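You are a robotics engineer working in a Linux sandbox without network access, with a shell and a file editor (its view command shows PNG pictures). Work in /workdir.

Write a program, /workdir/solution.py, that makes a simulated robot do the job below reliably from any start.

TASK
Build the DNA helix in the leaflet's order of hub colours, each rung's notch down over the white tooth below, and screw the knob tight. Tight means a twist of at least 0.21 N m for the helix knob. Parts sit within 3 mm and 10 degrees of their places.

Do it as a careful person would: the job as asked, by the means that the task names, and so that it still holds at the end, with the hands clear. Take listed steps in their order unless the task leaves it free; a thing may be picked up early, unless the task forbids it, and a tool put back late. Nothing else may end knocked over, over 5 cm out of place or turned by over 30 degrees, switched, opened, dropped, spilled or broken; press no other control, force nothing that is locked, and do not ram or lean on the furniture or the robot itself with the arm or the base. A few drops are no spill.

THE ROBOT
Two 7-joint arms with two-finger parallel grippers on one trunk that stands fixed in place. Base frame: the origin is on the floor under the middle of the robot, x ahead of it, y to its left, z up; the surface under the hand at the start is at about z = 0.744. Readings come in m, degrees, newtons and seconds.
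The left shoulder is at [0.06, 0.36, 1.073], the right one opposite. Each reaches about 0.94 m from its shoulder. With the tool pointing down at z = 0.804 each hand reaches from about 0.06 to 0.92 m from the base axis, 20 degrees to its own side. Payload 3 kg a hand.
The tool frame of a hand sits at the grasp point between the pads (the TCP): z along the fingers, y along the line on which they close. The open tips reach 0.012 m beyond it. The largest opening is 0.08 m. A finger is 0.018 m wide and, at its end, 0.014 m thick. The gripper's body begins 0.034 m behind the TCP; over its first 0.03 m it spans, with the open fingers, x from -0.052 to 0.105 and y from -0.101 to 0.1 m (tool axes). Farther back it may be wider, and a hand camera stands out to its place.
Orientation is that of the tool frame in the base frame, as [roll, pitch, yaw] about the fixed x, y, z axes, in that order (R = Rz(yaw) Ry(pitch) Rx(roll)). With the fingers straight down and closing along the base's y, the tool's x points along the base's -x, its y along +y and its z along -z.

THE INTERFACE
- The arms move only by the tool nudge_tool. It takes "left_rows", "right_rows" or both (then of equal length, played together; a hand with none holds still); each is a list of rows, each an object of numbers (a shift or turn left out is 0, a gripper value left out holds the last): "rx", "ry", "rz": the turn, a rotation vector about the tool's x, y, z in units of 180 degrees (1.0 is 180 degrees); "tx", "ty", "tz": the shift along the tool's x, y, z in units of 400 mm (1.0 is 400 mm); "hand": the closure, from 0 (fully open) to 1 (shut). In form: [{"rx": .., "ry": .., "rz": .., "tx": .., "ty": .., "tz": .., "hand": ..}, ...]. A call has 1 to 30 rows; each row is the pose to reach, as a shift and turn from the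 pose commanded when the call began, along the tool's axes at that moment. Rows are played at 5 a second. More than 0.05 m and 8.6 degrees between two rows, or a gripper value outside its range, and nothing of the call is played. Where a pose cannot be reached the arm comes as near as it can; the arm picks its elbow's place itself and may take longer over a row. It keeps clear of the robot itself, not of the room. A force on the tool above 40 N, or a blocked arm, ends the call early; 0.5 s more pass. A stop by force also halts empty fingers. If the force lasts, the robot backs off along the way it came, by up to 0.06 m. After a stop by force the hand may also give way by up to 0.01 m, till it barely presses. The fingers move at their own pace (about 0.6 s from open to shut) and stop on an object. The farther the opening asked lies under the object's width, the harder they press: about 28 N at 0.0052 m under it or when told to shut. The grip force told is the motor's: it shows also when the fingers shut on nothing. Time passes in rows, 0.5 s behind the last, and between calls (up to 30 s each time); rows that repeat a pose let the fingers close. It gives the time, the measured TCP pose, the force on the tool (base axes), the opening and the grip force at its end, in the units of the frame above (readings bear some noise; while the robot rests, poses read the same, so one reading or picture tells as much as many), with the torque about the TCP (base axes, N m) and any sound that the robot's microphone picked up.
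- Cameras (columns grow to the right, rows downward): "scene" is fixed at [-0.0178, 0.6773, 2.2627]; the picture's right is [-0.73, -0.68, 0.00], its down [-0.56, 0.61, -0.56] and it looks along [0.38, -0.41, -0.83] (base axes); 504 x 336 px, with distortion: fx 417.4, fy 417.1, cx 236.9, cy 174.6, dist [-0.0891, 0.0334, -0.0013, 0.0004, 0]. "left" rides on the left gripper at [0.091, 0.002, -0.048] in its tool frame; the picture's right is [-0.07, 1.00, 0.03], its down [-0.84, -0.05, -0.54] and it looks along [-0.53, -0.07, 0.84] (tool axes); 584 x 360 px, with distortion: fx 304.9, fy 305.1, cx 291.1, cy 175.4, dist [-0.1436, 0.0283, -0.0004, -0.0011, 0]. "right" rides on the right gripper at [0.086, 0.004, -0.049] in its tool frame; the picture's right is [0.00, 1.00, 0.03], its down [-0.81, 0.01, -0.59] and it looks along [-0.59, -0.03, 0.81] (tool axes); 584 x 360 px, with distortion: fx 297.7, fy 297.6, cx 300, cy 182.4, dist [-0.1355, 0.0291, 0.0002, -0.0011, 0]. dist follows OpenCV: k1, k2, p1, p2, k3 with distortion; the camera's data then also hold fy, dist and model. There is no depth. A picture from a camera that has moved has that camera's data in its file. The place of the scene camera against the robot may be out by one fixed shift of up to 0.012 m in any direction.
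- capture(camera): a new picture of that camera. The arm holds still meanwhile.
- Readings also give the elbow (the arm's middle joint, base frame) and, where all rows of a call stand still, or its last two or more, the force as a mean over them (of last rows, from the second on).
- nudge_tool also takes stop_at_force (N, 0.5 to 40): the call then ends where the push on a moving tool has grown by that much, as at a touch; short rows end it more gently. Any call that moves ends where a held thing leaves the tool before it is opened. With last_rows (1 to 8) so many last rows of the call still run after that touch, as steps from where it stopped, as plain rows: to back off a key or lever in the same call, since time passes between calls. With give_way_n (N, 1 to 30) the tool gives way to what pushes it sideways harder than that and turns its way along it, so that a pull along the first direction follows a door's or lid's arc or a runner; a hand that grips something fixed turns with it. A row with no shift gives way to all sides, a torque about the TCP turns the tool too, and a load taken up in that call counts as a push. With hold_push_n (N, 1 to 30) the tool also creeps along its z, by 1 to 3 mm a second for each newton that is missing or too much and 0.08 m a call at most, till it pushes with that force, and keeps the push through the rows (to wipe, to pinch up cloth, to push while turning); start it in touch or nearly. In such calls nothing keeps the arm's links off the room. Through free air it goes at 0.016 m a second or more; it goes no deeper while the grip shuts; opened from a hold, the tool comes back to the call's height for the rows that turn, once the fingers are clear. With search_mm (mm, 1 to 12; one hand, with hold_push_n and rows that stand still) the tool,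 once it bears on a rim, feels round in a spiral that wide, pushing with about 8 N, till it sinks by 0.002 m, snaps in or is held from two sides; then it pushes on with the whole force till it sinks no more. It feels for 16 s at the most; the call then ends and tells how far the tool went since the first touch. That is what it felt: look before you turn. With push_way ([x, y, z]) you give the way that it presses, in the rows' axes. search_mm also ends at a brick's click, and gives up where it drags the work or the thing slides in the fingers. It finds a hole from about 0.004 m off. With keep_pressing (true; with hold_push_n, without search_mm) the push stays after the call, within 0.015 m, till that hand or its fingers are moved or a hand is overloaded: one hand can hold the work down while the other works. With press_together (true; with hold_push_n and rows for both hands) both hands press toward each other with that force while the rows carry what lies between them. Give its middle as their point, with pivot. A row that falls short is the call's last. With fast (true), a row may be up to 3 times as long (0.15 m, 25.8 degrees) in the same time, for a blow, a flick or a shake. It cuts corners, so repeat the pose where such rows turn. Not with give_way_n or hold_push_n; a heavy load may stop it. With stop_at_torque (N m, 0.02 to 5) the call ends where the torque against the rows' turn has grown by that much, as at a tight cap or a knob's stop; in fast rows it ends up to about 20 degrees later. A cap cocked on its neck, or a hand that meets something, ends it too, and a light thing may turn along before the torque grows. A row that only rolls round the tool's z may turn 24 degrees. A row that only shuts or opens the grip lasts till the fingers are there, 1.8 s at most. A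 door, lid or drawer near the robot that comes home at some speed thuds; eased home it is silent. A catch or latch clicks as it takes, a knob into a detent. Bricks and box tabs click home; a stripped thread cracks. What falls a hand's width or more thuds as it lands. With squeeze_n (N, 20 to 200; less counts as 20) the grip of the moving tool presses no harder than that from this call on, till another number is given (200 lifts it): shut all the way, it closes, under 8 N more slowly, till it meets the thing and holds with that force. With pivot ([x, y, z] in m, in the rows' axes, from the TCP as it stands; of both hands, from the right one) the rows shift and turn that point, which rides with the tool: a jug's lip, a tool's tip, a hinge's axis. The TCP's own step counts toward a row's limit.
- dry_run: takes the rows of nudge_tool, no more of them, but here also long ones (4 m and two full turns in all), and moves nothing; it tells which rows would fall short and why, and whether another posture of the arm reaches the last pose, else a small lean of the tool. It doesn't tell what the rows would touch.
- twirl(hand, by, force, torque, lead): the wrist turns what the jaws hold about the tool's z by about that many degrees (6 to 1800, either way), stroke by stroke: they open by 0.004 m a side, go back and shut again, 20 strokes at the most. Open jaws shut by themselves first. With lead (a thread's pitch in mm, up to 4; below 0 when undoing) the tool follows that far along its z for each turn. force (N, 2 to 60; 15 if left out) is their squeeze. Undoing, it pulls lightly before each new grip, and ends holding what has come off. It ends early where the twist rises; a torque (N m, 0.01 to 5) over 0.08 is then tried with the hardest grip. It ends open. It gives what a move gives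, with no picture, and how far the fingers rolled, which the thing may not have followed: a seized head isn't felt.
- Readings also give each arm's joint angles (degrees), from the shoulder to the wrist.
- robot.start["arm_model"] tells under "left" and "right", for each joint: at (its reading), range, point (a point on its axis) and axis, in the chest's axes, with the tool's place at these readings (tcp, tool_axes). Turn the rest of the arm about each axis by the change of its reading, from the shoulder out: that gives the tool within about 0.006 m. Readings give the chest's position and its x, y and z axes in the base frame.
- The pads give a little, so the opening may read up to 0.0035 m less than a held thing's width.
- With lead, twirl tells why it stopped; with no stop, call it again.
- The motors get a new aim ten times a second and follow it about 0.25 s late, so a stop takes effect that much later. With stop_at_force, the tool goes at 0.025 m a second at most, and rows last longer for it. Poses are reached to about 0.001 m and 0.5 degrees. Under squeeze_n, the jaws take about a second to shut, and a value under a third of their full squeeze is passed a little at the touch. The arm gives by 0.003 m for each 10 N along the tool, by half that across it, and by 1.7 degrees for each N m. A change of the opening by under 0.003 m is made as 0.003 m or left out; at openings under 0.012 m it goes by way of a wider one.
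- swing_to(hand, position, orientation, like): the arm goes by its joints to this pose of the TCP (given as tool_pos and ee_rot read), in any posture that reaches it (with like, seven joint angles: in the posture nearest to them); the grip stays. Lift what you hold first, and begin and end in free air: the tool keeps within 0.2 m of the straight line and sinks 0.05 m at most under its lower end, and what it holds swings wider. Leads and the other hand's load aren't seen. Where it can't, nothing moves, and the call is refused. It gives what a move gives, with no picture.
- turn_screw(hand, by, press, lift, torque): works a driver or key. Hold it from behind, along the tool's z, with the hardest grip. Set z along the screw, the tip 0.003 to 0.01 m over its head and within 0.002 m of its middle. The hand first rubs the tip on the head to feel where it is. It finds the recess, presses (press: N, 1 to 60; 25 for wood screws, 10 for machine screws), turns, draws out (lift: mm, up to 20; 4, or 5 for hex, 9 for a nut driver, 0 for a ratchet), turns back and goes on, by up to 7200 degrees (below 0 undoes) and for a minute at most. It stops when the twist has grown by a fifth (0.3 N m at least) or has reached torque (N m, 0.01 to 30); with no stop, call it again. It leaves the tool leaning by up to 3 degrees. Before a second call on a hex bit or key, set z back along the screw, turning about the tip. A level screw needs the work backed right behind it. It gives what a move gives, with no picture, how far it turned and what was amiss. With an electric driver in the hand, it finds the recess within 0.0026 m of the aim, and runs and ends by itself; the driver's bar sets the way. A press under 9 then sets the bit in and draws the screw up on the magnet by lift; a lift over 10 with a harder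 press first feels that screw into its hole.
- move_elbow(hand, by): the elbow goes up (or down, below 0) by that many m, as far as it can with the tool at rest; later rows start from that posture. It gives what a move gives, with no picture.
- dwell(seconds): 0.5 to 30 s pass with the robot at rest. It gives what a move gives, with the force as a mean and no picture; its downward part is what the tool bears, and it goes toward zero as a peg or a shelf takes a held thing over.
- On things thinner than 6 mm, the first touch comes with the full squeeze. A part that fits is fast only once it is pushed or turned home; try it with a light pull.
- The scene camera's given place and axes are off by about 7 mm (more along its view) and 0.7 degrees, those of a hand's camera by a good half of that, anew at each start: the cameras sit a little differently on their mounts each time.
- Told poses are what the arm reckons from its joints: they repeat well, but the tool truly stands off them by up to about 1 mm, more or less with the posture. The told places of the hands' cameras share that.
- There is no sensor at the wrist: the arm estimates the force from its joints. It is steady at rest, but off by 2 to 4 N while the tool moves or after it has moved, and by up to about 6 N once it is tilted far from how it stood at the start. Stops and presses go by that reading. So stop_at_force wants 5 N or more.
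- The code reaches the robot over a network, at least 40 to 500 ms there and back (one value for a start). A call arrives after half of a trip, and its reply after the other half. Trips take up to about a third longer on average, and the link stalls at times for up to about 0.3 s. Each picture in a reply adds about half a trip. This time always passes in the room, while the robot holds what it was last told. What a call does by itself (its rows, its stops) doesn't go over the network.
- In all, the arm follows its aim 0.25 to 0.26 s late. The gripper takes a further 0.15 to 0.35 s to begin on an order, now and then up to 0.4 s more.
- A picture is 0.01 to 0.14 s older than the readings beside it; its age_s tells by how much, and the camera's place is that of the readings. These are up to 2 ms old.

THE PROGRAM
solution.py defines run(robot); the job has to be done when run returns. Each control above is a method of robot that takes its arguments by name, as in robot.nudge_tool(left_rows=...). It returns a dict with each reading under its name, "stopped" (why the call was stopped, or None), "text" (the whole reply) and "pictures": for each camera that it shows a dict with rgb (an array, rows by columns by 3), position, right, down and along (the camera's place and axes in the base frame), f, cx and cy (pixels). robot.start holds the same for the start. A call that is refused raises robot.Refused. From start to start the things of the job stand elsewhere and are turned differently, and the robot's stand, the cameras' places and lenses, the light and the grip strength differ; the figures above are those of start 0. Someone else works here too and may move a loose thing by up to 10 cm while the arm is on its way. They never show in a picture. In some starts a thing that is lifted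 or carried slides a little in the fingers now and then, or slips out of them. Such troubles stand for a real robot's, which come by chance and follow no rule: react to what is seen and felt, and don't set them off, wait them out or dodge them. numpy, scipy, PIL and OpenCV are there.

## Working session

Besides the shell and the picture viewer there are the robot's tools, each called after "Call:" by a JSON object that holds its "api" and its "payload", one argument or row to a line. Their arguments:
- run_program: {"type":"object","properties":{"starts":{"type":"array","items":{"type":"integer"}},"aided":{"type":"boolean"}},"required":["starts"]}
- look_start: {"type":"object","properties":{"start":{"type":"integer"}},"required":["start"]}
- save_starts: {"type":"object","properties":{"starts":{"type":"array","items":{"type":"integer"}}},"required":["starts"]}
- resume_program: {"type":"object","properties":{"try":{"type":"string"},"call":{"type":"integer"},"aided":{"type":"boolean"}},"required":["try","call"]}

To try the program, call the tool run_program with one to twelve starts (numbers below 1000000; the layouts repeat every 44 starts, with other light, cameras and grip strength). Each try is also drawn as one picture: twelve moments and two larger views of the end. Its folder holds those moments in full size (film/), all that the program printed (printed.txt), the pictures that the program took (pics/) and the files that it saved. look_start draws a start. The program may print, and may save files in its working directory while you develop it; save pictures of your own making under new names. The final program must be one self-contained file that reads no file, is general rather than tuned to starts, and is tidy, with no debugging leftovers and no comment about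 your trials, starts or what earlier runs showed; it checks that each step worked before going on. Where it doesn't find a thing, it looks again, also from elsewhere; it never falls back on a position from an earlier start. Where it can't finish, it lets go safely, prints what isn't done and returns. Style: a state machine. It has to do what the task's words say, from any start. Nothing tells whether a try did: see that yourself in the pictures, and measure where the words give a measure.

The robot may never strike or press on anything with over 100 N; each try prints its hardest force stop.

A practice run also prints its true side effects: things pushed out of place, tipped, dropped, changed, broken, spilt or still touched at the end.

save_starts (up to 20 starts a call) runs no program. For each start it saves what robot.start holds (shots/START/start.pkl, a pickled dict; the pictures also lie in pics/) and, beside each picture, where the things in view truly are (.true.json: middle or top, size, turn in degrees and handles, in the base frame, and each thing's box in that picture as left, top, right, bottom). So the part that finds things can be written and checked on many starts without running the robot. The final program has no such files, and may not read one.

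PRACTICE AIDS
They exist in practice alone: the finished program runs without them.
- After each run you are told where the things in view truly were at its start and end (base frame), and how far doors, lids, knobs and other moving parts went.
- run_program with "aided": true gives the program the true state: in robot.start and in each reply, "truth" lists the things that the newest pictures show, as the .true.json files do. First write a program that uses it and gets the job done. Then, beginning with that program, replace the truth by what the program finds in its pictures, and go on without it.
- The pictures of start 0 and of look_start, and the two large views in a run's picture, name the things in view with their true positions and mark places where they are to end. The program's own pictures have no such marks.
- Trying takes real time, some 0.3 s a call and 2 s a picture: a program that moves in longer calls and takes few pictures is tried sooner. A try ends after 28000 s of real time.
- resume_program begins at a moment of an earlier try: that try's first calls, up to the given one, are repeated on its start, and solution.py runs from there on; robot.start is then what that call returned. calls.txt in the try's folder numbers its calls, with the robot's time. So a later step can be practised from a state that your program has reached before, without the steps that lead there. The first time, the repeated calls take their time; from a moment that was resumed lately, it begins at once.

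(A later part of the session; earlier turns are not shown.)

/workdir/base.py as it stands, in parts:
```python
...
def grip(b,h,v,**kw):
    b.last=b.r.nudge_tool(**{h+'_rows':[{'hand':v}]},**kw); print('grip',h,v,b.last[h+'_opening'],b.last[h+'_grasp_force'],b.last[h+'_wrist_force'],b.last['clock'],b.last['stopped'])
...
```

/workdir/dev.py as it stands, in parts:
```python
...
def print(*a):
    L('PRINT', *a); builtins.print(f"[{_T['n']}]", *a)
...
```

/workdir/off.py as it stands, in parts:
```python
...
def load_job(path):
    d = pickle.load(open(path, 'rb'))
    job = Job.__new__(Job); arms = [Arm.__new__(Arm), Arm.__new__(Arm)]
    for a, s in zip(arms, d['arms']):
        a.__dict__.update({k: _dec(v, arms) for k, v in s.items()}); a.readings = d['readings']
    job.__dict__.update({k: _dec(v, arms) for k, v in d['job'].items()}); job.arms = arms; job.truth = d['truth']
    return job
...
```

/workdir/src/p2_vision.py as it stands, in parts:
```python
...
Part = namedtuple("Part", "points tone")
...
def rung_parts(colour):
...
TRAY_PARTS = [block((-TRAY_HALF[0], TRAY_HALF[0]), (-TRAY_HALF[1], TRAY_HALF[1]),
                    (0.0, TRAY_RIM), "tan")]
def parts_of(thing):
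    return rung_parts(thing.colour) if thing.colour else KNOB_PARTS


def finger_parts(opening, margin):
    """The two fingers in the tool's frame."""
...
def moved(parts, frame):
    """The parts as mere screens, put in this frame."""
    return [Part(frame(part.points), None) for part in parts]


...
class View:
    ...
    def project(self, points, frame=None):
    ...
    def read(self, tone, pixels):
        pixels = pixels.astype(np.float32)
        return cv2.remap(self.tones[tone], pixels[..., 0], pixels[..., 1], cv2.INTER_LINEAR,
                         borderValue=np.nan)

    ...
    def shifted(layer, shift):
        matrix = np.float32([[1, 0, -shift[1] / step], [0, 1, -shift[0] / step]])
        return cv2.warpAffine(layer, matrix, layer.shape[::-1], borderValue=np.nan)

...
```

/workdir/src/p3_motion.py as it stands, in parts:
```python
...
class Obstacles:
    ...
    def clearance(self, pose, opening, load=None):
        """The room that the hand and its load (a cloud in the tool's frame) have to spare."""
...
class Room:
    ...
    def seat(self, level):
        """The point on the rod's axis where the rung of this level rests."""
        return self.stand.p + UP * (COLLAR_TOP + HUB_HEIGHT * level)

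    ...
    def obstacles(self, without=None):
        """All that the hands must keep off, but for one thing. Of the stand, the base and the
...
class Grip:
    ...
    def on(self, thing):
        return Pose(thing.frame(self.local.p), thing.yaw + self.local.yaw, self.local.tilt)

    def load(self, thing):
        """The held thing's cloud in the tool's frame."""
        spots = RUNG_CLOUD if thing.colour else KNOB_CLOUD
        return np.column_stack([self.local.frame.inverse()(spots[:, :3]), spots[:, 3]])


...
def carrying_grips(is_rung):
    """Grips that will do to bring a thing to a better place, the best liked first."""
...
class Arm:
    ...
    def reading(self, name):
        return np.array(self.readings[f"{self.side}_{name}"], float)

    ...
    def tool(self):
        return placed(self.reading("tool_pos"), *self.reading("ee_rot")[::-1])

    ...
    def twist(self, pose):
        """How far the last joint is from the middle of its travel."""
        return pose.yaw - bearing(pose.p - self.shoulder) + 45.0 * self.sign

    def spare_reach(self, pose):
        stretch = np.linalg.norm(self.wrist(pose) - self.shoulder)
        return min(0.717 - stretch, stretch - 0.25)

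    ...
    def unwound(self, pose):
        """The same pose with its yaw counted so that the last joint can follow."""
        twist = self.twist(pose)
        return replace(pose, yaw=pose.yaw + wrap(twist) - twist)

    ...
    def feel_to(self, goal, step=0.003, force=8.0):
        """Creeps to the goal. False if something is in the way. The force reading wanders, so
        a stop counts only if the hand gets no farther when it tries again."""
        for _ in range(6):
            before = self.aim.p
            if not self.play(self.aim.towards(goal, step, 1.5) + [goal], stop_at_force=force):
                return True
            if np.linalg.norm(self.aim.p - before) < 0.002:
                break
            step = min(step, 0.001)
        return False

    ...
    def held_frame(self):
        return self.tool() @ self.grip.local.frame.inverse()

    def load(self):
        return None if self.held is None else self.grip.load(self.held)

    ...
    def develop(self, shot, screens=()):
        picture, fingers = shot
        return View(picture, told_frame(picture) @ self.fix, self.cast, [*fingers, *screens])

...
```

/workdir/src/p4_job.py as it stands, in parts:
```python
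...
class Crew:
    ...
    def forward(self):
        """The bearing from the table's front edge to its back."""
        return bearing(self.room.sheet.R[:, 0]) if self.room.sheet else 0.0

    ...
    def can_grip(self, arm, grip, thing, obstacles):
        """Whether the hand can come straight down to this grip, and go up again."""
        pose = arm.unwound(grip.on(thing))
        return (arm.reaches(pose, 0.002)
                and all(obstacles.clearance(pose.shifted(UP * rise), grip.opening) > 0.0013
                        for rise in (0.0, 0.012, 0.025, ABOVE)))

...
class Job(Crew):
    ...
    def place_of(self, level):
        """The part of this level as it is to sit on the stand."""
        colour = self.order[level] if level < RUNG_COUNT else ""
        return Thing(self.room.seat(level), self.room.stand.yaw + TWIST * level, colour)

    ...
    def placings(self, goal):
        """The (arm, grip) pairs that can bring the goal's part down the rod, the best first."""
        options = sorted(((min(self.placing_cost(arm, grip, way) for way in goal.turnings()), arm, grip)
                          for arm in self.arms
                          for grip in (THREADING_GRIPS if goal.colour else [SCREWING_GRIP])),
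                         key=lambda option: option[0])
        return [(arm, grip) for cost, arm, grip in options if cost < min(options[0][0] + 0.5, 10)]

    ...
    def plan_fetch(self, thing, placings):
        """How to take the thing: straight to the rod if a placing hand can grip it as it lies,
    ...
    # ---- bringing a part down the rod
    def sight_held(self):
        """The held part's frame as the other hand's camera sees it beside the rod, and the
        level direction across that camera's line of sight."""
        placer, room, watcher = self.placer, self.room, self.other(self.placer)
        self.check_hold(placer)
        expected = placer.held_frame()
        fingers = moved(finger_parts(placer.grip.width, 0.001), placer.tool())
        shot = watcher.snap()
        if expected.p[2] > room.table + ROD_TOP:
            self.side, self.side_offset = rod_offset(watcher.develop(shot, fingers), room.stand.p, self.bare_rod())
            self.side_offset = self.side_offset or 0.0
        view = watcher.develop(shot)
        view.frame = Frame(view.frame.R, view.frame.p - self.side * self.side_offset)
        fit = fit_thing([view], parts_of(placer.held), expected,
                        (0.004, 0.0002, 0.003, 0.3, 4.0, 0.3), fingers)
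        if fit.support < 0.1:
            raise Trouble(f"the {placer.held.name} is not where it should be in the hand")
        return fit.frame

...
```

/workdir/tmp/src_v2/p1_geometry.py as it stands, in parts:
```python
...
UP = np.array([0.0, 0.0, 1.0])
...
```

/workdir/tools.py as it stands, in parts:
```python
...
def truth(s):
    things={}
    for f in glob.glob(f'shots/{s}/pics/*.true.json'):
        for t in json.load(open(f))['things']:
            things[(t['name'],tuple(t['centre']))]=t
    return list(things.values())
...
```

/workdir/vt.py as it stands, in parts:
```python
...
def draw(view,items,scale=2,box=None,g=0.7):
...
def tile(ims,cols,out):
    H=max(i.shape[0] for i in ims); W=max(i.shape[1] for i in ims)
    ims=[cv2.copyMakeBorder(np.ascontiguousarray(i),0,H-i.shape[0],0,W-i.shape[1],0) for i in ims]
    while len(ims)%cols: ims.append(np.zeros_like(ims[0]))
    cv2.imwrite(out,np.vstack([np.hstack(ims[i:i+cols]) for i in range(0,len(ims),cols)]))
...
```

Call:
{"api": "run_program", "payload": {
  "starts": [2,3,24,25],
  "aided": true
}}

```text
start 2: the program ran to its end; ended at 1047 s after 654 calls; force stops 0; side effects: none; picture: runs/020_start2/film.png
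truly, at the start (base frame, m): helix stand middle [0.649, -0.043, 0.835], turned 25.0 degrees; helix rung middle [0.711, -0.216, 0.753], turned 108.0 degrees; helix rung middle [0.789, -0.219, 0.753], turned 125.0 degrees; helix rung middle [0.741, -0.359, 0.753], turned 97.0 degrees; helix rung middle [0.858, -0.206, 0.753], turned -67.0 degrees; helix rung middle [0.776, 0.193, 0.753], turned 112.0 degrees; helix rung middle [0.8, -0.372, 0.753], turned 97.0 degrees; helix rung middle [0.63, 0.142, 0.753], turned -71.0 degrees; helix rung middle [0.663, 0.302, 0.753], turned -58.0 degrees; helix rung middle [0.591, 0.29, 0.753], turned -67.0 degrees; helix rung middle [0.695, 0.175, 0.753], turned -57.0 degrees; helix knob middle [0.866, -0.299, 0.754], turned 7.0 degrees; left rung tray middle [0.679, 0.221, 0.748], turned -71.0 degrees
truly, at the end (base frame, m): helix stand middle [0.649, -0.043, 0.835], turned 25.0 degrees; helix rung middle [0.711, -0.216, 0.753], turned 108.0 degrees; helix rung middle [0.789, -0.219, 0.753], turned 125.0 degrees; helix rung middle [0.741, -0.359, 0.753], turned 97.0 degrees; helix rung middle [0.858, -0.206, 0.753], turned -67.0 degrees; helix rung middle [0.776, 0.193, 0.753], turned 112.0 degrees; helix rung middle [0.8, -0.372, 0.753], turned 97.0 degrees; helix rung middle [0.63, 0.142, 0.753], turned -71.0 degrees; helix rung middle [0.649, -0.042, 0.79], turned 68.0 degrees; helix rung middle [0.649, -0.042, 0.775], turned 27.0 degrees; helix rung middle [0.695, 0.175, 0.753], turned -57.0 degrees; helix knob middle [0.866, -0.299, 0.754], turned 7.0 degrees
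[98] The leaflet's order: red, blue, green, yellow, yellow, red, green, blue, red, yellow
[160] on at 0 0
[219] on at 0 0
[236] UNTHREAD: the blue rung is not down over the tooth
[300] MEASURE_STAND: the topmost tooth is not to be seen
[359] MEASURE_STAND: the topmost tooth is not to be seen
[417] MEASURE_STAND: the topmost tooth is not to be seen
[475] MEASURE_STAND: the topmost tooth is not to be seen
[534] MEASURE_STAND: the topmost tooth is not to be seen
[593] MEASURE_STAND: the topmost tooth is not to be seen
[653] MEASURE_STAND: the topmost tooth is not to be seen
[654] Not done: 9 rungs are still to be set, and the knob is not tight.
calls 654 clock 1047.3

start 3: the program ran to its end; ended at 580 s after 346 calls; force stops 1, the hardest at 218 N; side effects: helix rung8 is still touched; picture: runs/020_start3/film.png
truly, at the start (base frame, m): helix stand middle [0.746, 0.053, 0.838], turned -11.0 degrees; helix rung middle [0.772, 0.43, 0.756], turned -120.0 degrees; helix rung middle [0.772, -0.268, 0.756], turned -63.0 degrees; helix rung middle [0.667, 0.402, 0.756], turned 98.0 degrees; helix rung middle [0.729, -0.121, 0.756], turned 129.0 degrees; helix rung middle [0.801, -0.114, 0.756], turned -76.0 degrees; helix rung middle [0.819, 0.309, 0.756], turned -82.0 degrees; helix rung middle [0.691, 0.263, 0.756], turned -100.0 degrees; helix rung middle [0.86, -0.072, 0.756], turned -84.0 degrees; helix rung middle [0.831, -0.245, 0.756], turned -68.0 degrees; helix rung middle [0.752, 0.285, 0.756], turned 92.0 degrees; helix knob middle [0.889, -0.2, 0.757], turned -85.0 degrees; left rung tray middle [0.733, 0.348, 0.75], turned -78.0 degrees; right rung tray middle [0.811, -0.174, 0.75], turned -78.0 degrees
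truly, at the end (base frame, m): helix stand middle [0.549, 0.119, 0.965], turned -41.0 degrees; helix rung middle [0.772, 0.43, 0.756], turned -120.0 degrees; helix rung middle [0.772, -0.268, 0.756], turned -63.0 degrees; helix rung middle [0.667, 0.402, 0.756], turned 98.0 degrees; helix rung middle [0.729, -0.121, 0.756], turned 129.0 degrees; helix rung middle [0.801, -0.114, 0.756], turned -76.0 degrees; helix rung middle [0.819, 0.309, 0.756], turned -82.0 degrees; helix rung middle [0.691, 0.263, 0.756], turned -100.0 degrees; helix rung middle [0.86, -0.072, 0.756], turned -84.0 degrees; helix rung middle [0.523, 0.089, 0.929], turned 51.0 degrees; helix rung middle [0.752, 0.285, 0.756], turned 92.0 degrees; helix knob middle [0.889, -0.2, 0.757], turned -85.0 degrees; left rung tray middle [0.733, 0.348, 0.75], turned -78.0 degrees; right rung tray middle [0.811, -0.174, 0.75], turned -78.0 degrees
[100] The leaflet's order: red, blue, green, yellow, yellow, red, green, blue, red, yellow
[182] on at 0 0
[200] UNTHREAD: the red rung is not down over the tooth
[206] RECOVER: the left arm was stopped: stopped in row 15 (left hand): the force on the tool passed its limit at 218 N (the readings are from after the stop); the commanded pose is now the measured one
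[341] UNTHREAD: the red rung is not down over the tooth
[346] RECOVER: no free way for the left hand
[346] RECOVER: no free way for the left hand
[346] RECOVER: no free way for the left hand
[346] RECOVER: no free way for the left hand
[346] RECOVER: no free way for the left hand
[346] RECOVER: no free way for the left hand
[346] The hands are not clear: no free way for the left hand
[346] Not done: 10 rungs are still to be set, and the knob is not tight.
calls 346 clock 579.6

start 24: the program ran to its end; ended at 1271 s after 817 calls; force stops 0; side effects: none; picture: runs/020_start24/film.png
truly, at the start (base frame, m): helix stand middle [0.689, -0.273, 0.835], turned -48.0 degrees; helix rung middle [0.786, -0.068, 0.753], turned -85.0 degrees; helix rung middle [0.599, -0.434, 0.753], turned -92.0 degrees; helix rung middle [0.677, -0.447, 0.753], turned -91.0 degrees; helix rung middle [0.642, -0.577, 0.753], turned -99.0 degrees; helix rung middle [0.72, -0.054, 0.753], turned -103.0 degrees; helix rung middle [0.849, -0.085, 0.753], turned -94.0 degrees; helix rung middle [0.57, -0.578, 0.753], turned 74.0 degrees; helix rung middle [0.897, 0.091, 0.753], turned 156.0 degrees; helix rung middle [0.772, 0.072, 0.753], turned 74.0 degrees; helix rung middle [0.745, -0.485, 0.753], turned -103.0 degrees; helix knob middle [0.796, -0.584, 0.75], turned 114.0 degrees; right rung tray middle [0.664, -0.521, 0.748], turned -100.0 degrees
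truly, at the end (base frame, m): helix stand middle [0.689, -0.273, 0.835], turned -48.0 degrees; helix rung middle [0.689, -0.273, 0.775], turned -49.0 degrees; helix rung middle [0.689, -0.273, 0.79], turned -13.0 degrees; helix rung middle [0.689, -0.273, 0.805], turned 22.0 degrees; helix rung middle [0.689, -0.273, 0.82], turned 59.0 degrees; helix rung middle [0.72, -0.054, 0.753], turned -103.0 degrees; helix rung middle [0.849, -0.085, 0.753], turned -94.0 degrees; helix rung middle [0.689, -0.273, 0.865], turned 166.0 degrees; helix rung middle [0.897, 0.091, 0.753], turned 156.0 degrees; helix rung middle [0.689, -0.273, 0.85], turned 128.0 degrees; helix rung middle [0.689, -0.273, 0.835], turned 95.0 degrees; helix knob middle [0.796, -0.584, 0.75], turned 114.0 degrees; right rung tray middle [0.664, -0.521, 0.748], turned -100.0 degrees
[111] The leaflet's order: red, blue, green, yellow, yellow, red, green, blue, red, yellow
[220] on at 0 0
[278] on at 0 0
[336] on at 0 0
[371] on at 0 0
[390] FETCH: the yellow rung did not come into the hand
[453] on at 0 0
[541] on at 0 0
[597] on at 0 0
[611] FETCH: the blue rung cannot be gripped
[654] FETCH: the blue rung cannot be gripped
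[671] FETCH: the blue rung cannot be gripped
[712] FETCH: the blue rung cannot be gripped
[755] FETCH: the blue rung cannot be gripped
[770] FETCH: the blue rung cannot be gripped
[785] FETCH: the blue rung cannot be gripped
[800] FETCH: the blue rung cannot be gripped
[815] FETCH: the blue rung cannot be gripped
[817] Not done: 3 rungs are still to be set, and the knob is not tight.
calls 817 clock 1270.5

start 25: the program ran to its end; ended at 595 s after 364 calls; force stops 0; side effects: none; picture: runs/020_start25/film.png
truly, at the start (base frame, m): helix stand middle [0.683, -0.043, 0.844], turned 119.0 degrees; helix rung middle [0.783, -0.184, 0.762], turned 102.0 degrees; helix rung middle [0.701, -0.193, 0.762], turned 111.0 degrees; helix rung middle [0.844, -0.33, 0.762], turned 122.0 degrees; helix rung middle [0.775, -0.331, 0.762], turned 134.0 degrees; helix rung middle [0.727, 0.317, 0.762], turned -132.0 degrees; helix rung middle [0.734, 0.169, 0.762], turned -67.0 degrees; helix rung middle [0.793, 0.182, 0.762], turned -75.0 degrees; helix rung middle [0.842, -0.128, 0.762], turned -67.0 degrees; helix rung middle [0.643, 0.147, 0.762], turned -78.0 degrees; helix rung middle [0.648, 0.319, 0.762], turned -125.0 degrees; helix knob middle [0.911, -0.275, 0.763], turned 30.0 degrees; right rung tray middle [0.808, -0.245, 0.757], turned -67.0 degrees; left rung tray middle [0.717, 0.24, 0.757], turned -85.0 degrees
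truly, at the end (base frame, m): helix stand middle [0.683, -0.043, 0.844], turned 119.0 degrees; helix rung middle [0.783, -0.184, 0.762], turned 102.0 degrees; helix rung middle [0.701, -0.193, 0.762], turned 111.0 degrees; helix rung middle [0.844, -0.33, 0.762], turned 122.0 degrees; helix rung middle [0.775, -0.331, 0.762], turned 134.0 degrees; helix rung middle [0.727, 0.317, 0.762], turned -132.0 degrees; helix rung middle [0.734, 0.169, 0.762], turned -67.0 degrees; helix rung middle [0.793, 0.182, 0.762], turned -75.0 degrees; helix rung middle [0.842, -0.128, 0.762], turned -67.0 degrees; helix rung middle [0.643, 0.147, 0.762], turned -78.0 degrees; helix rung middle [0.648, 0.319, 0.762], turned -125.0 degrees; helix knob middle [0.911, -0.275, 0.763], turned 30.0 degrees
[100] The leaflet's order: red, blue, green, yellow, yellow, red, green, blue, red, yellow
[134] MEASURE_STAND: the topmost tooth is not to be seen
[167] MEASURE_STAND: the topmost tooth is not to be seen
[200] MEASURE_STAND: the topmost tooth is not to be seen
[232] MEASURE_STAND: the topmost tooth is not to be seen
[265] MEASURE_STAND: the topmost tooth is not to be seen
[298] MEASURE_STAND: the topmost tooth is not to be seen
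[331] MEASURE_STAND: the topmost tooth is not to be seen
[363] MEASURE_STAND: the topmost tooth is not to be seen
[364] Not done: 10 rungs are still to be set, and the knob is not tight.
calls 364 clock 594.4
```

```bash
cd /workdir && grep -h "tooth \|threaded" runs/020_start3/log.txt | head -5 | cut -c1-220; awk '/STATE unthread/{c++} c==1' runs/020_start3/log.txt | head -22 | grep -v capture | sed 's/nudge //; s/stop_at_force/saf/; s/ T \[[^]]*\]//' | cut -c1-200; echo; grep -h "tooth \|threaded" runs/020_start2/log.txt | head -6 | cut -c1-220;  awk '/STATE unthread/{c++} c==1' runs/020_start2/log.txt | head -4 | grep -v capture | sed 's/nudge //; s/stop_at_force/saf/; s/ T \[[^]]*\]//' | cut -c1-200; grep -h "tooth \|threaded" runs/020_start24/log.txt | cut -c1-200
```

```text
[132 190s] tooth -10.639819857978864 6 [0.7459 0.0533 0.743 ] [0.746, 0.053, 0.838] yaw -11.0 tilt 0 z [0.742, 0.933]
[192 287s] threaded red 1 (array([-0. , -0.2,  0.5]), array([  0.1,   0.5, -10.1])) true [0.747, 0.053, 0.778] yaw -11.0 tilt 0 z [0.769, 0.788] goal yaw -10.6
[271 434s] tooth 49.85399340472546 6 [0.5322 0.1037 0.743 ] [0.533, 0.104, 0.838] yaw -38.0 tilt 0 z [0.742, 0.933]
[330 525s] threaded red 6 (array([-0.3,  0.4,  4.2]), array([-0.7,  2.4,  3.7])) true [0.533, 0.104, 0.781] yaw 51.0 tilt 4 z [0.767, 0.795] goal yaw 49.9
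[192 287s] STATE unthread level 1
[193 291s]     r 13 {} [0.3796, -0.4504, 1.0719] [179.9, 0.0, 179.8] F [-0.7, 1.1, 0.1] op 0.0284 J [5, -42, -19, 155, -14, 66, -4]  
[194 292s]     l 1 {} [0.6797, 0.0662, 0.8516] [-179.7, 27.0, 169.3] F [0.3, 0.2, -0.1] op 0.0255 J [45, 37, -18, 114, 14, 6, 9]  
[195 293s]     l 1 {} [0.6796, 0.0662, 0.8516] [-179.7, 27.0, 169.3] F [0.3, 0.2, 0.0] op 0.0255 J [45, 37, -18, 114, 14, 6, 9]  
[196 294s]     l 3 {} [0.6814, 0.0776, 0.8529] [-179.9, 27.4, 159.4] F [-0.8, -0.7, -0.8] op 0.0255 J [33, 35, -7, 116, 12, 3, -4]  
[197 300s]     l 26 {'saf': 8.0} [0.7113, 0.0672, 0.794] [-179.8, 27.3, 159.4] F [0.0, -0.7, -1.2] op 0.0255 J [30, 46, -5, 105, 12, 2, -4] STOP stopped in row 25 (left hand): the force on the tool ch
[198 303s]     l 10 {'saf': 8.0} [0.7111, 0.0654, 0.7848] [180.0, 26.8, 159.3] F [-0.7, 1.2, 0.4] op 0.0255 J [31, 47, -5, 104, 12, 2, -4]  
[199 304s]     l 1 {} [0.7108, 0.0649, 0.7849] [-179.9, 26.8, 159.9] F [-1.7, -0.1, 0.2] op 0.0119 J [31, 47, -6, 104, 12, 2, -4]  
[200 305s]     l 1 {} [0.7108, 0.065, 0.7849] [-179.9, 26.8, 159.9] F [-1.9, -0.7, 0.1] op 0.0119 J [31, 47, -5, 104, 12, 2, -4]  
[200 305s] PRINT UNTHREAD: the red rung is not down over the tooth
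[200 305s] STATE recover level 0
[201 309s]     l 30 {'saf': 15.0} [0.7106, 0.0648, 0.856] [179.9, 26.9, 159.4] F [-2.2, 1.4, -5.8] op 0.0116 J [33, 38, -8, 108, 11, 8, -3] STOP stopped in row 16 (left hand): the force on the tool ch
[202 315s]     l 30 {'saf': 15.0} [0.7112, 0.0653, 0.8812] [180.0, 26.7, 159.3] F [0.4, -0.3, -15.7] op 0.0116 J [33, 35, -8, 108, 10, 10, -3]  
[203 322s]     l 30 {'saf': 15.0} [0.7109, 0.0654, 0.9114] [180.0, 26.7, 159.3] F [0.0, 0.8, -15.4] op 0.0116 J [34, 32, -10, 109, 9, 13, -2]  
[204 329s]     l 30 {'saf': 15.0} [0.7111, 0.0655, 0.9409] [180.0, 26.7, 159.4] F [0.3, -0.3, -14.1] op 0.0116 J [35, 29, -10, 109, 8, 16, -1]  
[205 335s]     l 30 {'saf': 15.0} [0.7113, 0.0655, 0.9693] [-179.9, 26.7, 159.9] F [-1.5, -0.2, -15.3] op 0.0116 J [36, 26, -12, 109, 7, 19, 0]  
[206 339s]     l 15 {} [0.555, 0.0645, 0.8465] [179.2, 28.5, 149.0] F [-10.2, 4.5, 14.8] op 0.0 J [33, 24, 0, 138, 8, -11, -6] STOP stopped in row 15 (left hand): the force on the tool passed its limi
[206 339s] PRINT RECOVER: the left arm was stopped: stopped in row 15 (left hand): the force on the tool passed its limit at 218 N (the readings are from after the stop); the commanded pose is now the
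[206 339s] STATE recover level 0
[206 339s] LOST red rung 0.0
[207 342s]     l 1 {} [0.5541, 0.0607, 0.8569] [178.2, 30.6, 149.3] F [-7.4, -0.6, 2.3] op 0.0249 J [38, 24, -4, 139, 10, -13, -6]  
[208 343s]     l 1 {} [0.5541, 0.0607, 0.8568] [178.1, 30.6, 149.3] F [-7.5, -0.6, 2.3] op 0.0249 J [38, 24, -4, 139, 10, -13, -6]  

[133 202s] tooth 25.997043348050056 6 [ 0.6482 -0.0425  0.74  ] [0.649, -0.043, 0.835] yaw 25.0 tilt 0 z [0.74, 0.931]
[172 276s] threaded red 1 (array([ 0. , -0.1, -0.4]), array([ 0.3,  0.6, -2. ])) true [0.649, -0.043, 0.775] yaw 26.0 tilt 0 z [0.766, 0.785] goal yaw 26.0
[228 375s] threaded blue 1 (array([-0. ,  0. , -1.1]), array([ -0.6,   0.4, -13.2])) true [0.648, -0.043, 0.79] yaw 62.0 tilt 0 z [0.781, 0.8] goal yaw 62.0
[300 491s] threaded red 6 None true [0.649, -0.042, 0.775] yaw 27.0 tilt 0 z [0.766, 0.785] goal yaw 26.0
[300 491s] PRINT MEASURE_STAND: the topmost tooth is not to be seen
[359 582s] threaded red 6 None true [0.649, -0.042, 0.775] yaw 27.0 tilt 0 z [0.766, 0.785] goal yaw 26.0
[228 375s] STATE unthread level 2
[229 378s]     l 12 {} [0.38, 0.4504, 1.0696] [-179.7, 0.1, -179.8] F [-0.9, -1.1, 1.0] op 0.0281 J [0, -41, -14, 155, -10, 65, -7]  
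[230 380s]     r 1 {} [0.6151, -0.1039, 0.8631] [-179.9, 27.0, -118.2] F [0.7, -0.9, -0.1] op 0.0262 J [-4, 27, 30, 127, 28, 9, -68]  
[231 381s]     r 1 {} [0.6151, -0.1039, 0.8631] [-179.9, 27.0, -118.2] F [0.7, -1.0, 0.0] op 0.0262 J [-4, 27, 30, 127, 28, 9, -68]  
[170 256s] tooth -49.16329948122558 6 [ 0.6893 -0.2729  0.7401] [0.689, -0.273, 0.835] yaw -48.0 tilt 0 z [0.74, 0.931]
[230 366s] threaded red 1 (array([-0. ,  0.1, -0. ]), array([-0.6,  0.1,  1.5])) true [0.689, -0.273, 0.775] yaw -49.0 tilt 0 z [0.766, 0.785] goal yaw -49.2
[287 464s] threaded blue 1 (array([ 0. , -0. , -0.3]), array([ 0. , -0.2, -0.8])) true [0.689, -0.273, 0.79] yaw -13.0 tilt 0 z [0.781, 0.8] goal yaw -13.2
[345 564s] threaded green 1 (array([0. , 0. , 0.3]), array([-0.1, -1.3, -0.5])) true [0.689, -0.273, 0.805] yaw 23.0 tilt 0 z [0.796, 0.815] goal yaw 22.8
[381 624s] threaded yellow 1 (array([-0. , -0.2, -2.1]), array([ 0.3,  0.2, -1.5])) true [0.689, -0.273, 0.82] yaw 59.0 tilt 0 z [0.811, 0.83] goal yaw 58.8
[463 757s] threaded yellow 1 None true [0.689, -0.273, 0.835] yaw 95.0 tilt 0 z [0.826, 0.845] goal yaw 94.8
[488 794s] threaded yellow 6 (array([ 0.1, -0.5, -0.7]), array([ 0.1, -0.9,  1.2])) true [0.689, -0.273, 0.835] yaw 95.0 tilt 0 z [0.826, 0.845] goal yaw 94.8
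[551 897s] threaded red 1 (array([-0. , -0.1, -0.1]), array([ 0.3, -0.4, -2. ])) true [0.689, -0.273, 0.85] yaw 128.0 tilt 0 z [0.841, 0.86] goal yaw 130.8
[607 994s] threaded green 1 (array([ 0. ,  0. , -0.4]), array([ 0.4,  0.2, -1.8])) true [0.689, -0.273, 0.865] yaw 166.0 tilt 0 z [0.856, 0.875] goal yaw 166.8
```

View /workdir/runs/020_start3/film.png

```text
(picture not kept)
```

```bash
cd /workdir && cat >> off.py <<'E'

def load_cap(path):
    job = load_job(path); d = pickle.load(open(path, 'rb'))
    arm = job.arms[d['hand'] == 'right']; job.who = d['who']; job.n = int(os.path.basename(path)[4:8])
    shot = (d['pic'], moved(finger_parts(float(arm.reading('opening')), 0.006), arm.tool()))
    return job, arm, shot
def caps(run, pat='*'): return sorted(glob.glob(f'/workdir/runs/{run}/cap_*_{pat}.pkl'))
def near_truth(job, p, name='helix rung'):
    T = [t for t in job.truth if t['name'] == name]
    return min(T, key=lambda t: np.linalg.norm(np.array(t['centre']) - p - UP * .009)) if T else None
E
cat > tmp/a1.py <<'E'
exec(open('/workdir/off.py').read())
ims=[]
for f in ['020_start3/cap_0192','020_start2/cap_0228','020_start24/cap_0381','020_start24/cap_0463']:
    job,arm,shot=load_cap(glob.glob('/workdir/runs/'+f+'*')[0])
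    v=arm.develop(shot); g=job.place_of(len(job.room.stack))
    ims.append(draw(v,[(g.frame,rung_parts(g.colour),[])],2,(130,40,470,300)))
tile(ims,2,'/workdir/tmp/m.png')
E
python tmp/a1.py
```

```text
(no output)
```

View /workdir/tmp/m.png

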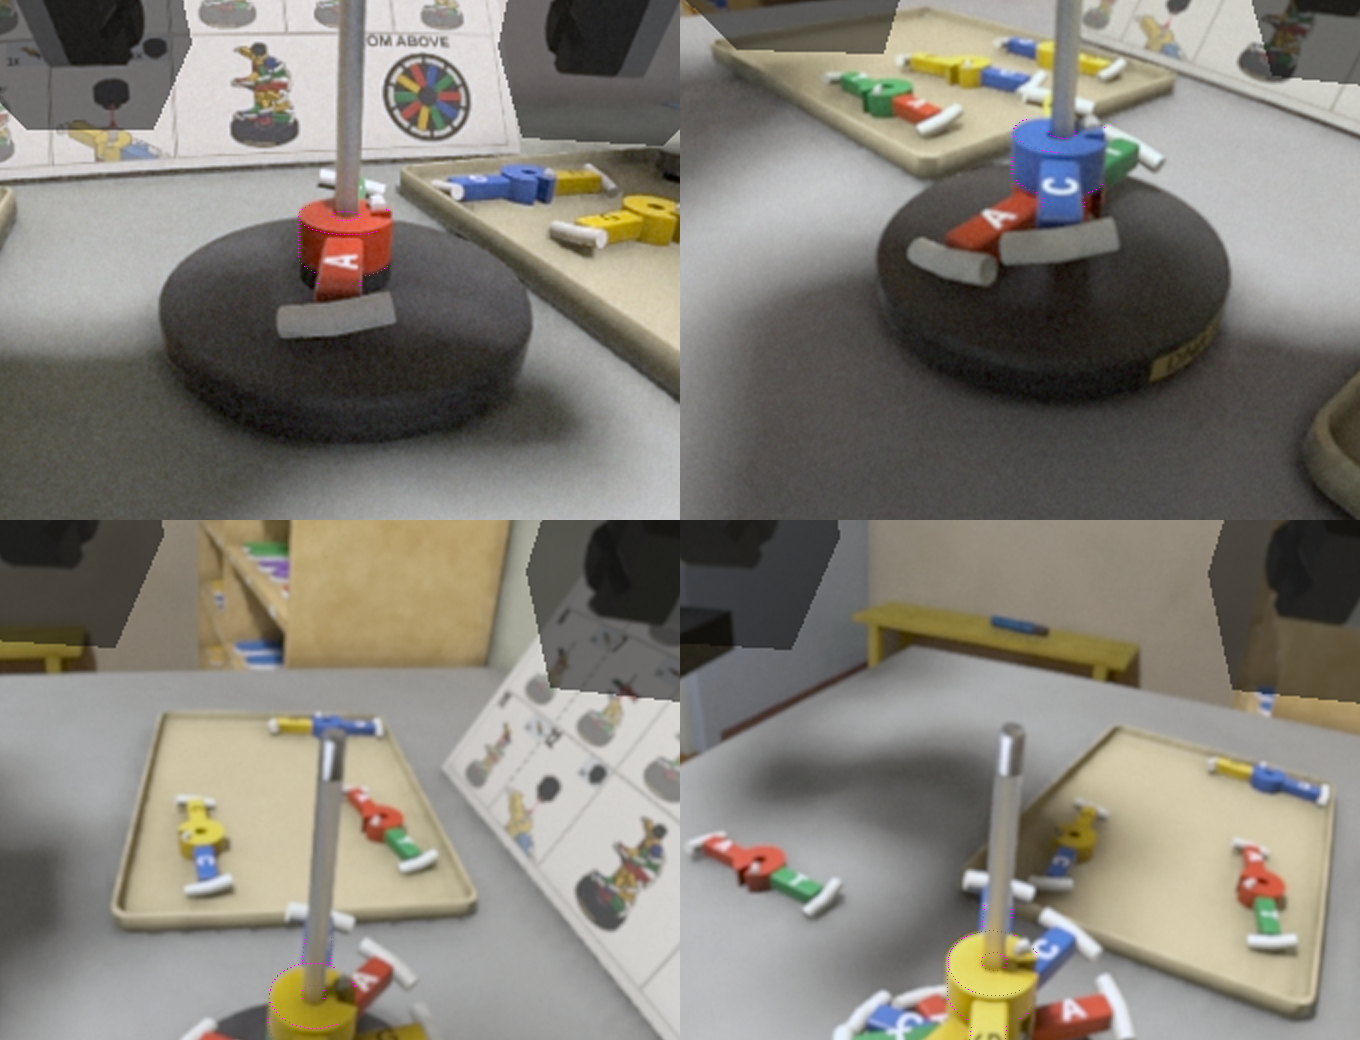

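```bash
cd /workdir && cat > tmp/a2.py <<'E'
exec(open('/workdir/off.py').read())
ims=[]
for run in ['020_start25','020_start24','020_start2']:
    for f in caps(run,'measure_stand_*')[:6]:
        job,arm,shot=load_cap(f); v=arm.develop(shot); u=v.project(job.room.seat(0))
        ims.append(draw(v,[],3,(u[0]-35,u[1]-35,u[0]+35,u[1]+35),0.6))
tile(ims,6,'/workdir/tmp/m.png')
E
python tmp/a2.py
```

```text
(no output)
```

View /workdir/tmp/m.png

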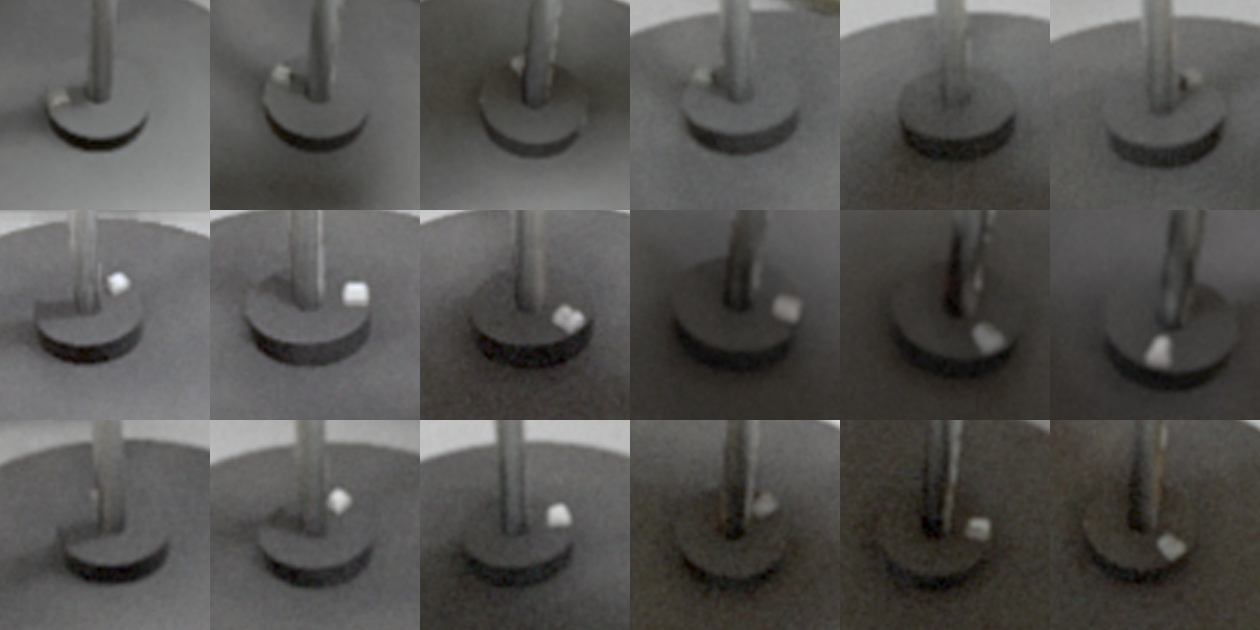

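```bash
cd /workdir && cat > tmp/a3.py <<'E'
exec(open('/workdir/off.py').read())
ims=[];own=[]
for run,k in [('020_start2',0),('020_start3',0),('020_start24',6)]:
    fs=caps(run,'align_*')
    job,arm,shot=load_cap(fs[k]); v=arm.develop(shot); p=job.placer; fr=p.held_frame(); u=v.project(fr.p)
    fing=moved(finger_parts(p.grip.width,0.001),p.tool())
    ims.append(draw(v,[(fr,parts_of(p.held),fing)],3,(u[0]-80,u[1]-45,u[0]+80,u[1]+45),0.7))
    job,arm,shot=load_cap(fs[k+1]); v=arm.develop((shot[0],[])); p=job.placer; fr=p.held_frame(); u=v.project(fr.p)
    own.append(draw(v,[(fr,[Part(q.points,q.tone or 'any') for q in parts_of(p.held)[i:i+1]],[]) for i in (0,3,4,5,6)],2,(u[0]-120,0,u[0]+120,300),0.7))
tile(ims,3,'/workdir/tmp/m1.png');tile(own,3,'/workdir/tmp/m2.png')
cv2.imwrite('/workdir/tmp/m.png',np.vstack([cv2.imread('/workdir/tmp/m1.png'),cv2.imread('/workdir/tmp/m2.png')]))
E
python tmp/a3.py; grep -h "fit sight" runs/020_start*/log.txt | sed 's/tilt/t/; s/sight_held//' | cut -c1-190
```

```text
[156 242s] fit  d [-1.6 -0.  -0.8] [-0.  -3.4  0. ] sup 0.58 89 | at [ 0.6464 -0.0434  0.939 ] 26.1 true [0.647, -0.043, 0.949] yaw 26.0 t 0 z [0.94, 0.959]
[215 351s] fit  d [ 0.9 -0.   0.7] [-0.  -1.1 -0. ] sup 0.63 71 | at [ 0.6487 -0.0418  0.939 ] 61.8 true [0.648, -0.042, 0.949] yaw 62.0 t 0 z [0.939, 0.959]
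[216 341s] fit  d [-0.   0.   0.2] [-0.  -0.7 -0. ] sup 0.78 97 | at [ 0.69   -0.2732  0.9389] -49.2 true [0.689, -0.273, 0.948] yaw -50.0 t 0 z [0.938, 0.958]
[272 438s] fit  d [ 1.   0.  -0.6] [-0.  -0.3  0. ] sup 0.83 90 | at [ 0.6911 -0.2721  0.9381] -13.0 true [0.691, -0.272, 0.949] yaw -13.0 t 0 z [0.939, 0.958]
[332 541s] fit  d [ 2.2  0.  -0.8] [-0.  -1.4 -0. ] sup 0.7 88 | at [ 0.691  -0.2725  0.9382] 22.7 true [0.689, -0.273, 0.948] yaw 23.0 t 0 z [0.938, 0.958]
[366 604s] fit  d [ 2.4 -0.   0.4] [ 0.  -0.9 -0. ] sup 0.83 82 | at [ 0.6903 -0.2712  0.9392] 58.6 true [0.689, -0.272, 0.949] yaw 59.0 t 0 z [0.939, 0.958]
[448 736s] fit  d [ 1.1 -0.  -0. ] [ 0.  -0.6 -0. ] sup 0.87 76 | at [ 0.6896 -0.2721  0.9393] 94.9 true [0.69, -0.272, 0.948] yaw 95.0 t 0 z [0.938, 0.958]
[535 872s] fit  d [-0.1 -0.   0.4] [0.  0.5 0. ] sup 0.81 83 | at [ 0.6894 -0.2724  0.9404] 130.9 true [0.689, -0.273, 0.949] yaw 130.0 t 1 z [0.939, 0.959]
[593 972s] fit  d [-2.2  0.  -0.3] [-0.  1.  0.] sup 0.76 85 | at [ 0.6912 -0.2731  0.9392] 166.8 true [0.689, -0.272, 0.949] yaw 167.0 t 1 z [0.939, 0.959]
[178 262s] fit  d [-0.7  0.   0.4] [-0.  -2.5  0. ] sup 0.68 76 | at [0.746  0.0534 0.9426] -10.8 true [0.746, 0.053, 0.952] yaw -11.0 t 0 z [0.942, 0.961]
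```

View /workdir/tmp/m.png

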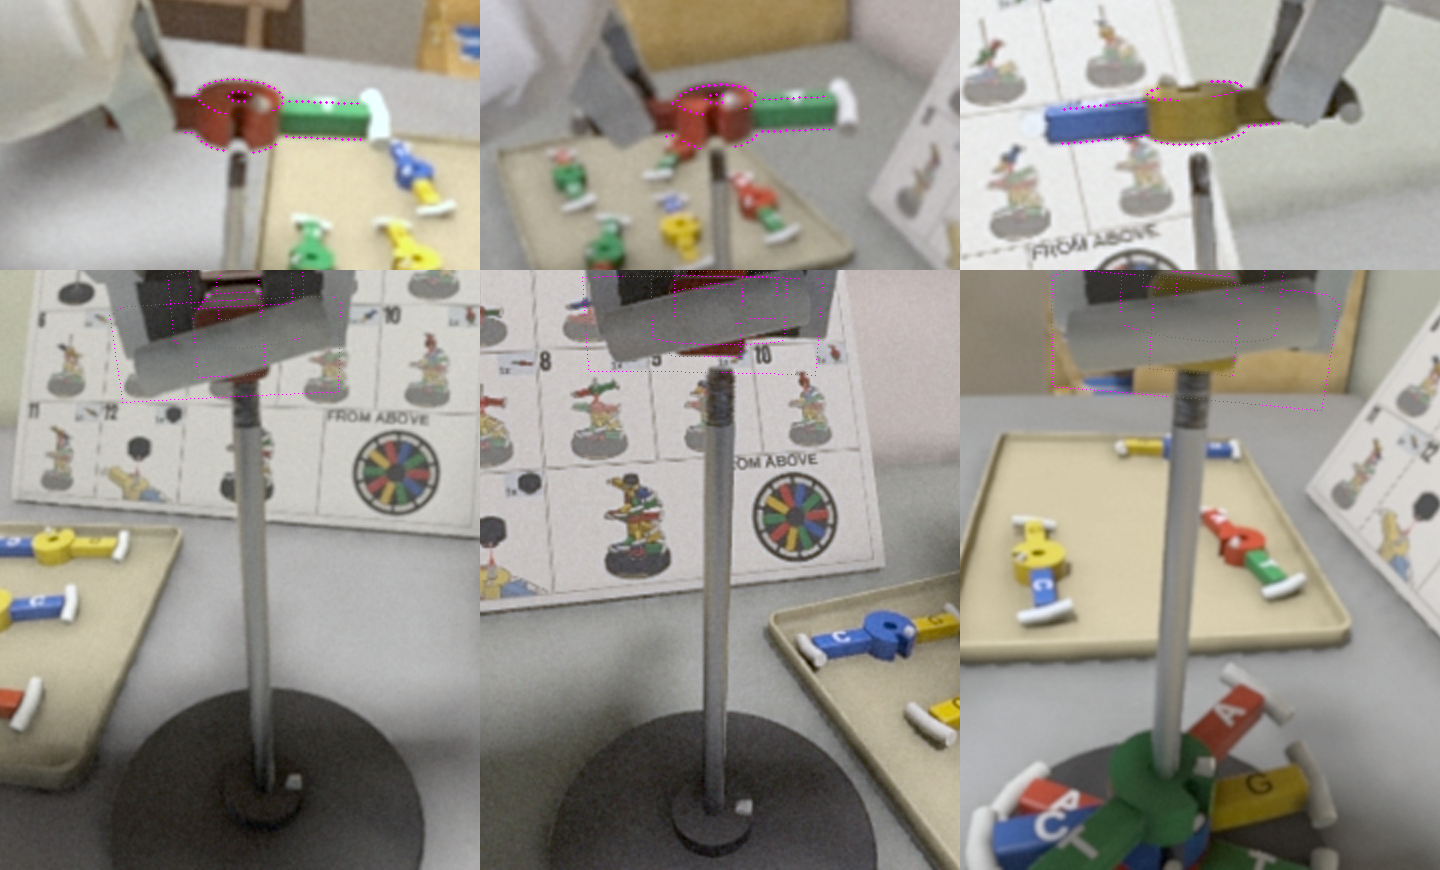

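```bash
cd /workdir && grep -h "close blue\|close" runs/020_start24/log.txt | tail -9 | head -4 | cut -c1-160; cat > tmp/a4.py <<'E'
exec(open('/workdir/off.py').read())
job=load_job(sorted(glob.glob('/workdir/runs/020_start24/st_0611_*'))[0]); R=job.room
print([(t.p,t.yaw) for t in R.trays], [(t['centre'],t['yaw']) for t in truth(24) if 'tray' in t['name']], R.sheet.p, job.forward())
th=[r for r in R.rungs if r.colour=='blue'][0]; ob=R.obstacles(); print(th)
rows=[]
for g,a in product(carrying_grips(True),job.arms):
    p=a.unwound(g.on(th)); c=min(ob.clearance(p.shifted(UP*r),g.opening) for r in (0,.012,.025,.05))
    rows.append((min(c-0.0013,a.spare_reach(p)-0.002),a.side,round(c*1000,1),round(a.spare_reach(p)*1000,1),round(a.twist(p)),g.width,g.opening,g.local.p.round(3),g.local.yaw,g.local.tilt, job.can_grip(a,g,th,ob)))
for r in sorted(rows,key=lambda r:-r[0])[:10]: print(r[1:])
print(job.placings(job.place_of(7)) and job.plan_fetch(th,job.placings(job.place_of(7))))
j,arm,shot=load_cap(caps('020_start24','fetch_*')[-1]); v=arm.develop(shot)
tile([draw(v,[(r.frame,rung_parts(r.colour),[]) for r in R.rungs]+[(t.frame,TRAY_PARTS,[]) for t in R.trays],2)],1,'/workdir/tmp/m.png')
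E
python tmp/a4.py
```

```text
[611 1001s] close blue [0.8974 0.0922 0.7441] 156.5 true [0.897, 0.091, 0.753] yaw 156.0 tilt 0 z [0.744, 0.763]
[654 1056s] close blue [0.8971 0.0924 0.7441] 156.4 true [0.897, 0.091, 0.753] yaw 156.0 tilt 0 z [0.744, 0.763]
[671 1077s] close blue [0.8974 0.0925 0.7441] 157.0 true [0.897, 0.091, 0.753] yaw 156.0 tilt 0 z [0.744, 0.763]
[712 1129s] close blue [0.8978 0.0924 0.7441] 156.6 true [0.897, 0.091, 0.753] yaw 156.0 tilt 0 z [0.744, 0.763]
[(array([ 0.6652, -0.5223,  0.7401]), np.float64(80.12407640185828)), (array([ 0.8016, -0.0064,  0.7401]), np.float64(69.15770083335039))] [([0.664, -0.521, 0.748], -100.0)] [ 1.039  -0.2559  0.9946] -14.999999999999998
Thing(p=array([0.8974, 0.0922, 0.7441]), yaw=np.float64(156.52604769716245), colour='blue')
('left', np.float64(-0.1), np.float64(9.4), 39, 0.0114, 0.018, array([ 0.034, -0.   ,  0.016]), 180.0, 20.0, False)
('left', np.float64(-0.2), np.float64(24.3), -141, 0.0114, 0.018, array([0.036, 0.   , 0.016]), 0.0, -27.0, np.False_)
('left', np.float64(-0.2), np.float64(24.3), 39, 0.0114, 0.018, array([ 0.036, -0.   ,  0.016]), 180.0, 27.0, False)
('left', np.float64(-0.8), np.float64(24.3), -141, 0.0114, 0.028, array([0.036, 0.   , 0.016]), 0.0, -27.0, np.False_)
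('left', np.float64(-0.8), np.float64(24.3), 39, 0.0114, 0.028, array([ 0.036, -0.   ,  0.016]), 180.0, 27.0, False)
('left', np.float64(-0.8), np.float64(9.4), 39, 0.0114, 0.028, array([ 0.034, -0.   ,  0.016]), 180.0, 20.0, False)
('left', np.float64(-1.0), np.float64(9.4), 39, 0.0114, 0.021, array([ 0.034, -0.   ,  0.016]), 180.0, 20.0, False)
('left', np.float64(-1.0), np.float64(24.3), -141, 0.0114, 0.021, array([0.036, 0.   , 0.016]), 0.0, -27.0, np.False_)
('left', np.float64(-1.0), np.float64(24.3), 39, 0.0114, 0.021, array([ 0.036, -0.   ,  0.016]), 180.0, 27.0, False)
('left', np.float64(-0.8), np.float64(-3.5), -141, 0.0114, 0.028, array([0.034, 0.   , 0.015]), 0.0, -15.0, np.False_)
None
```

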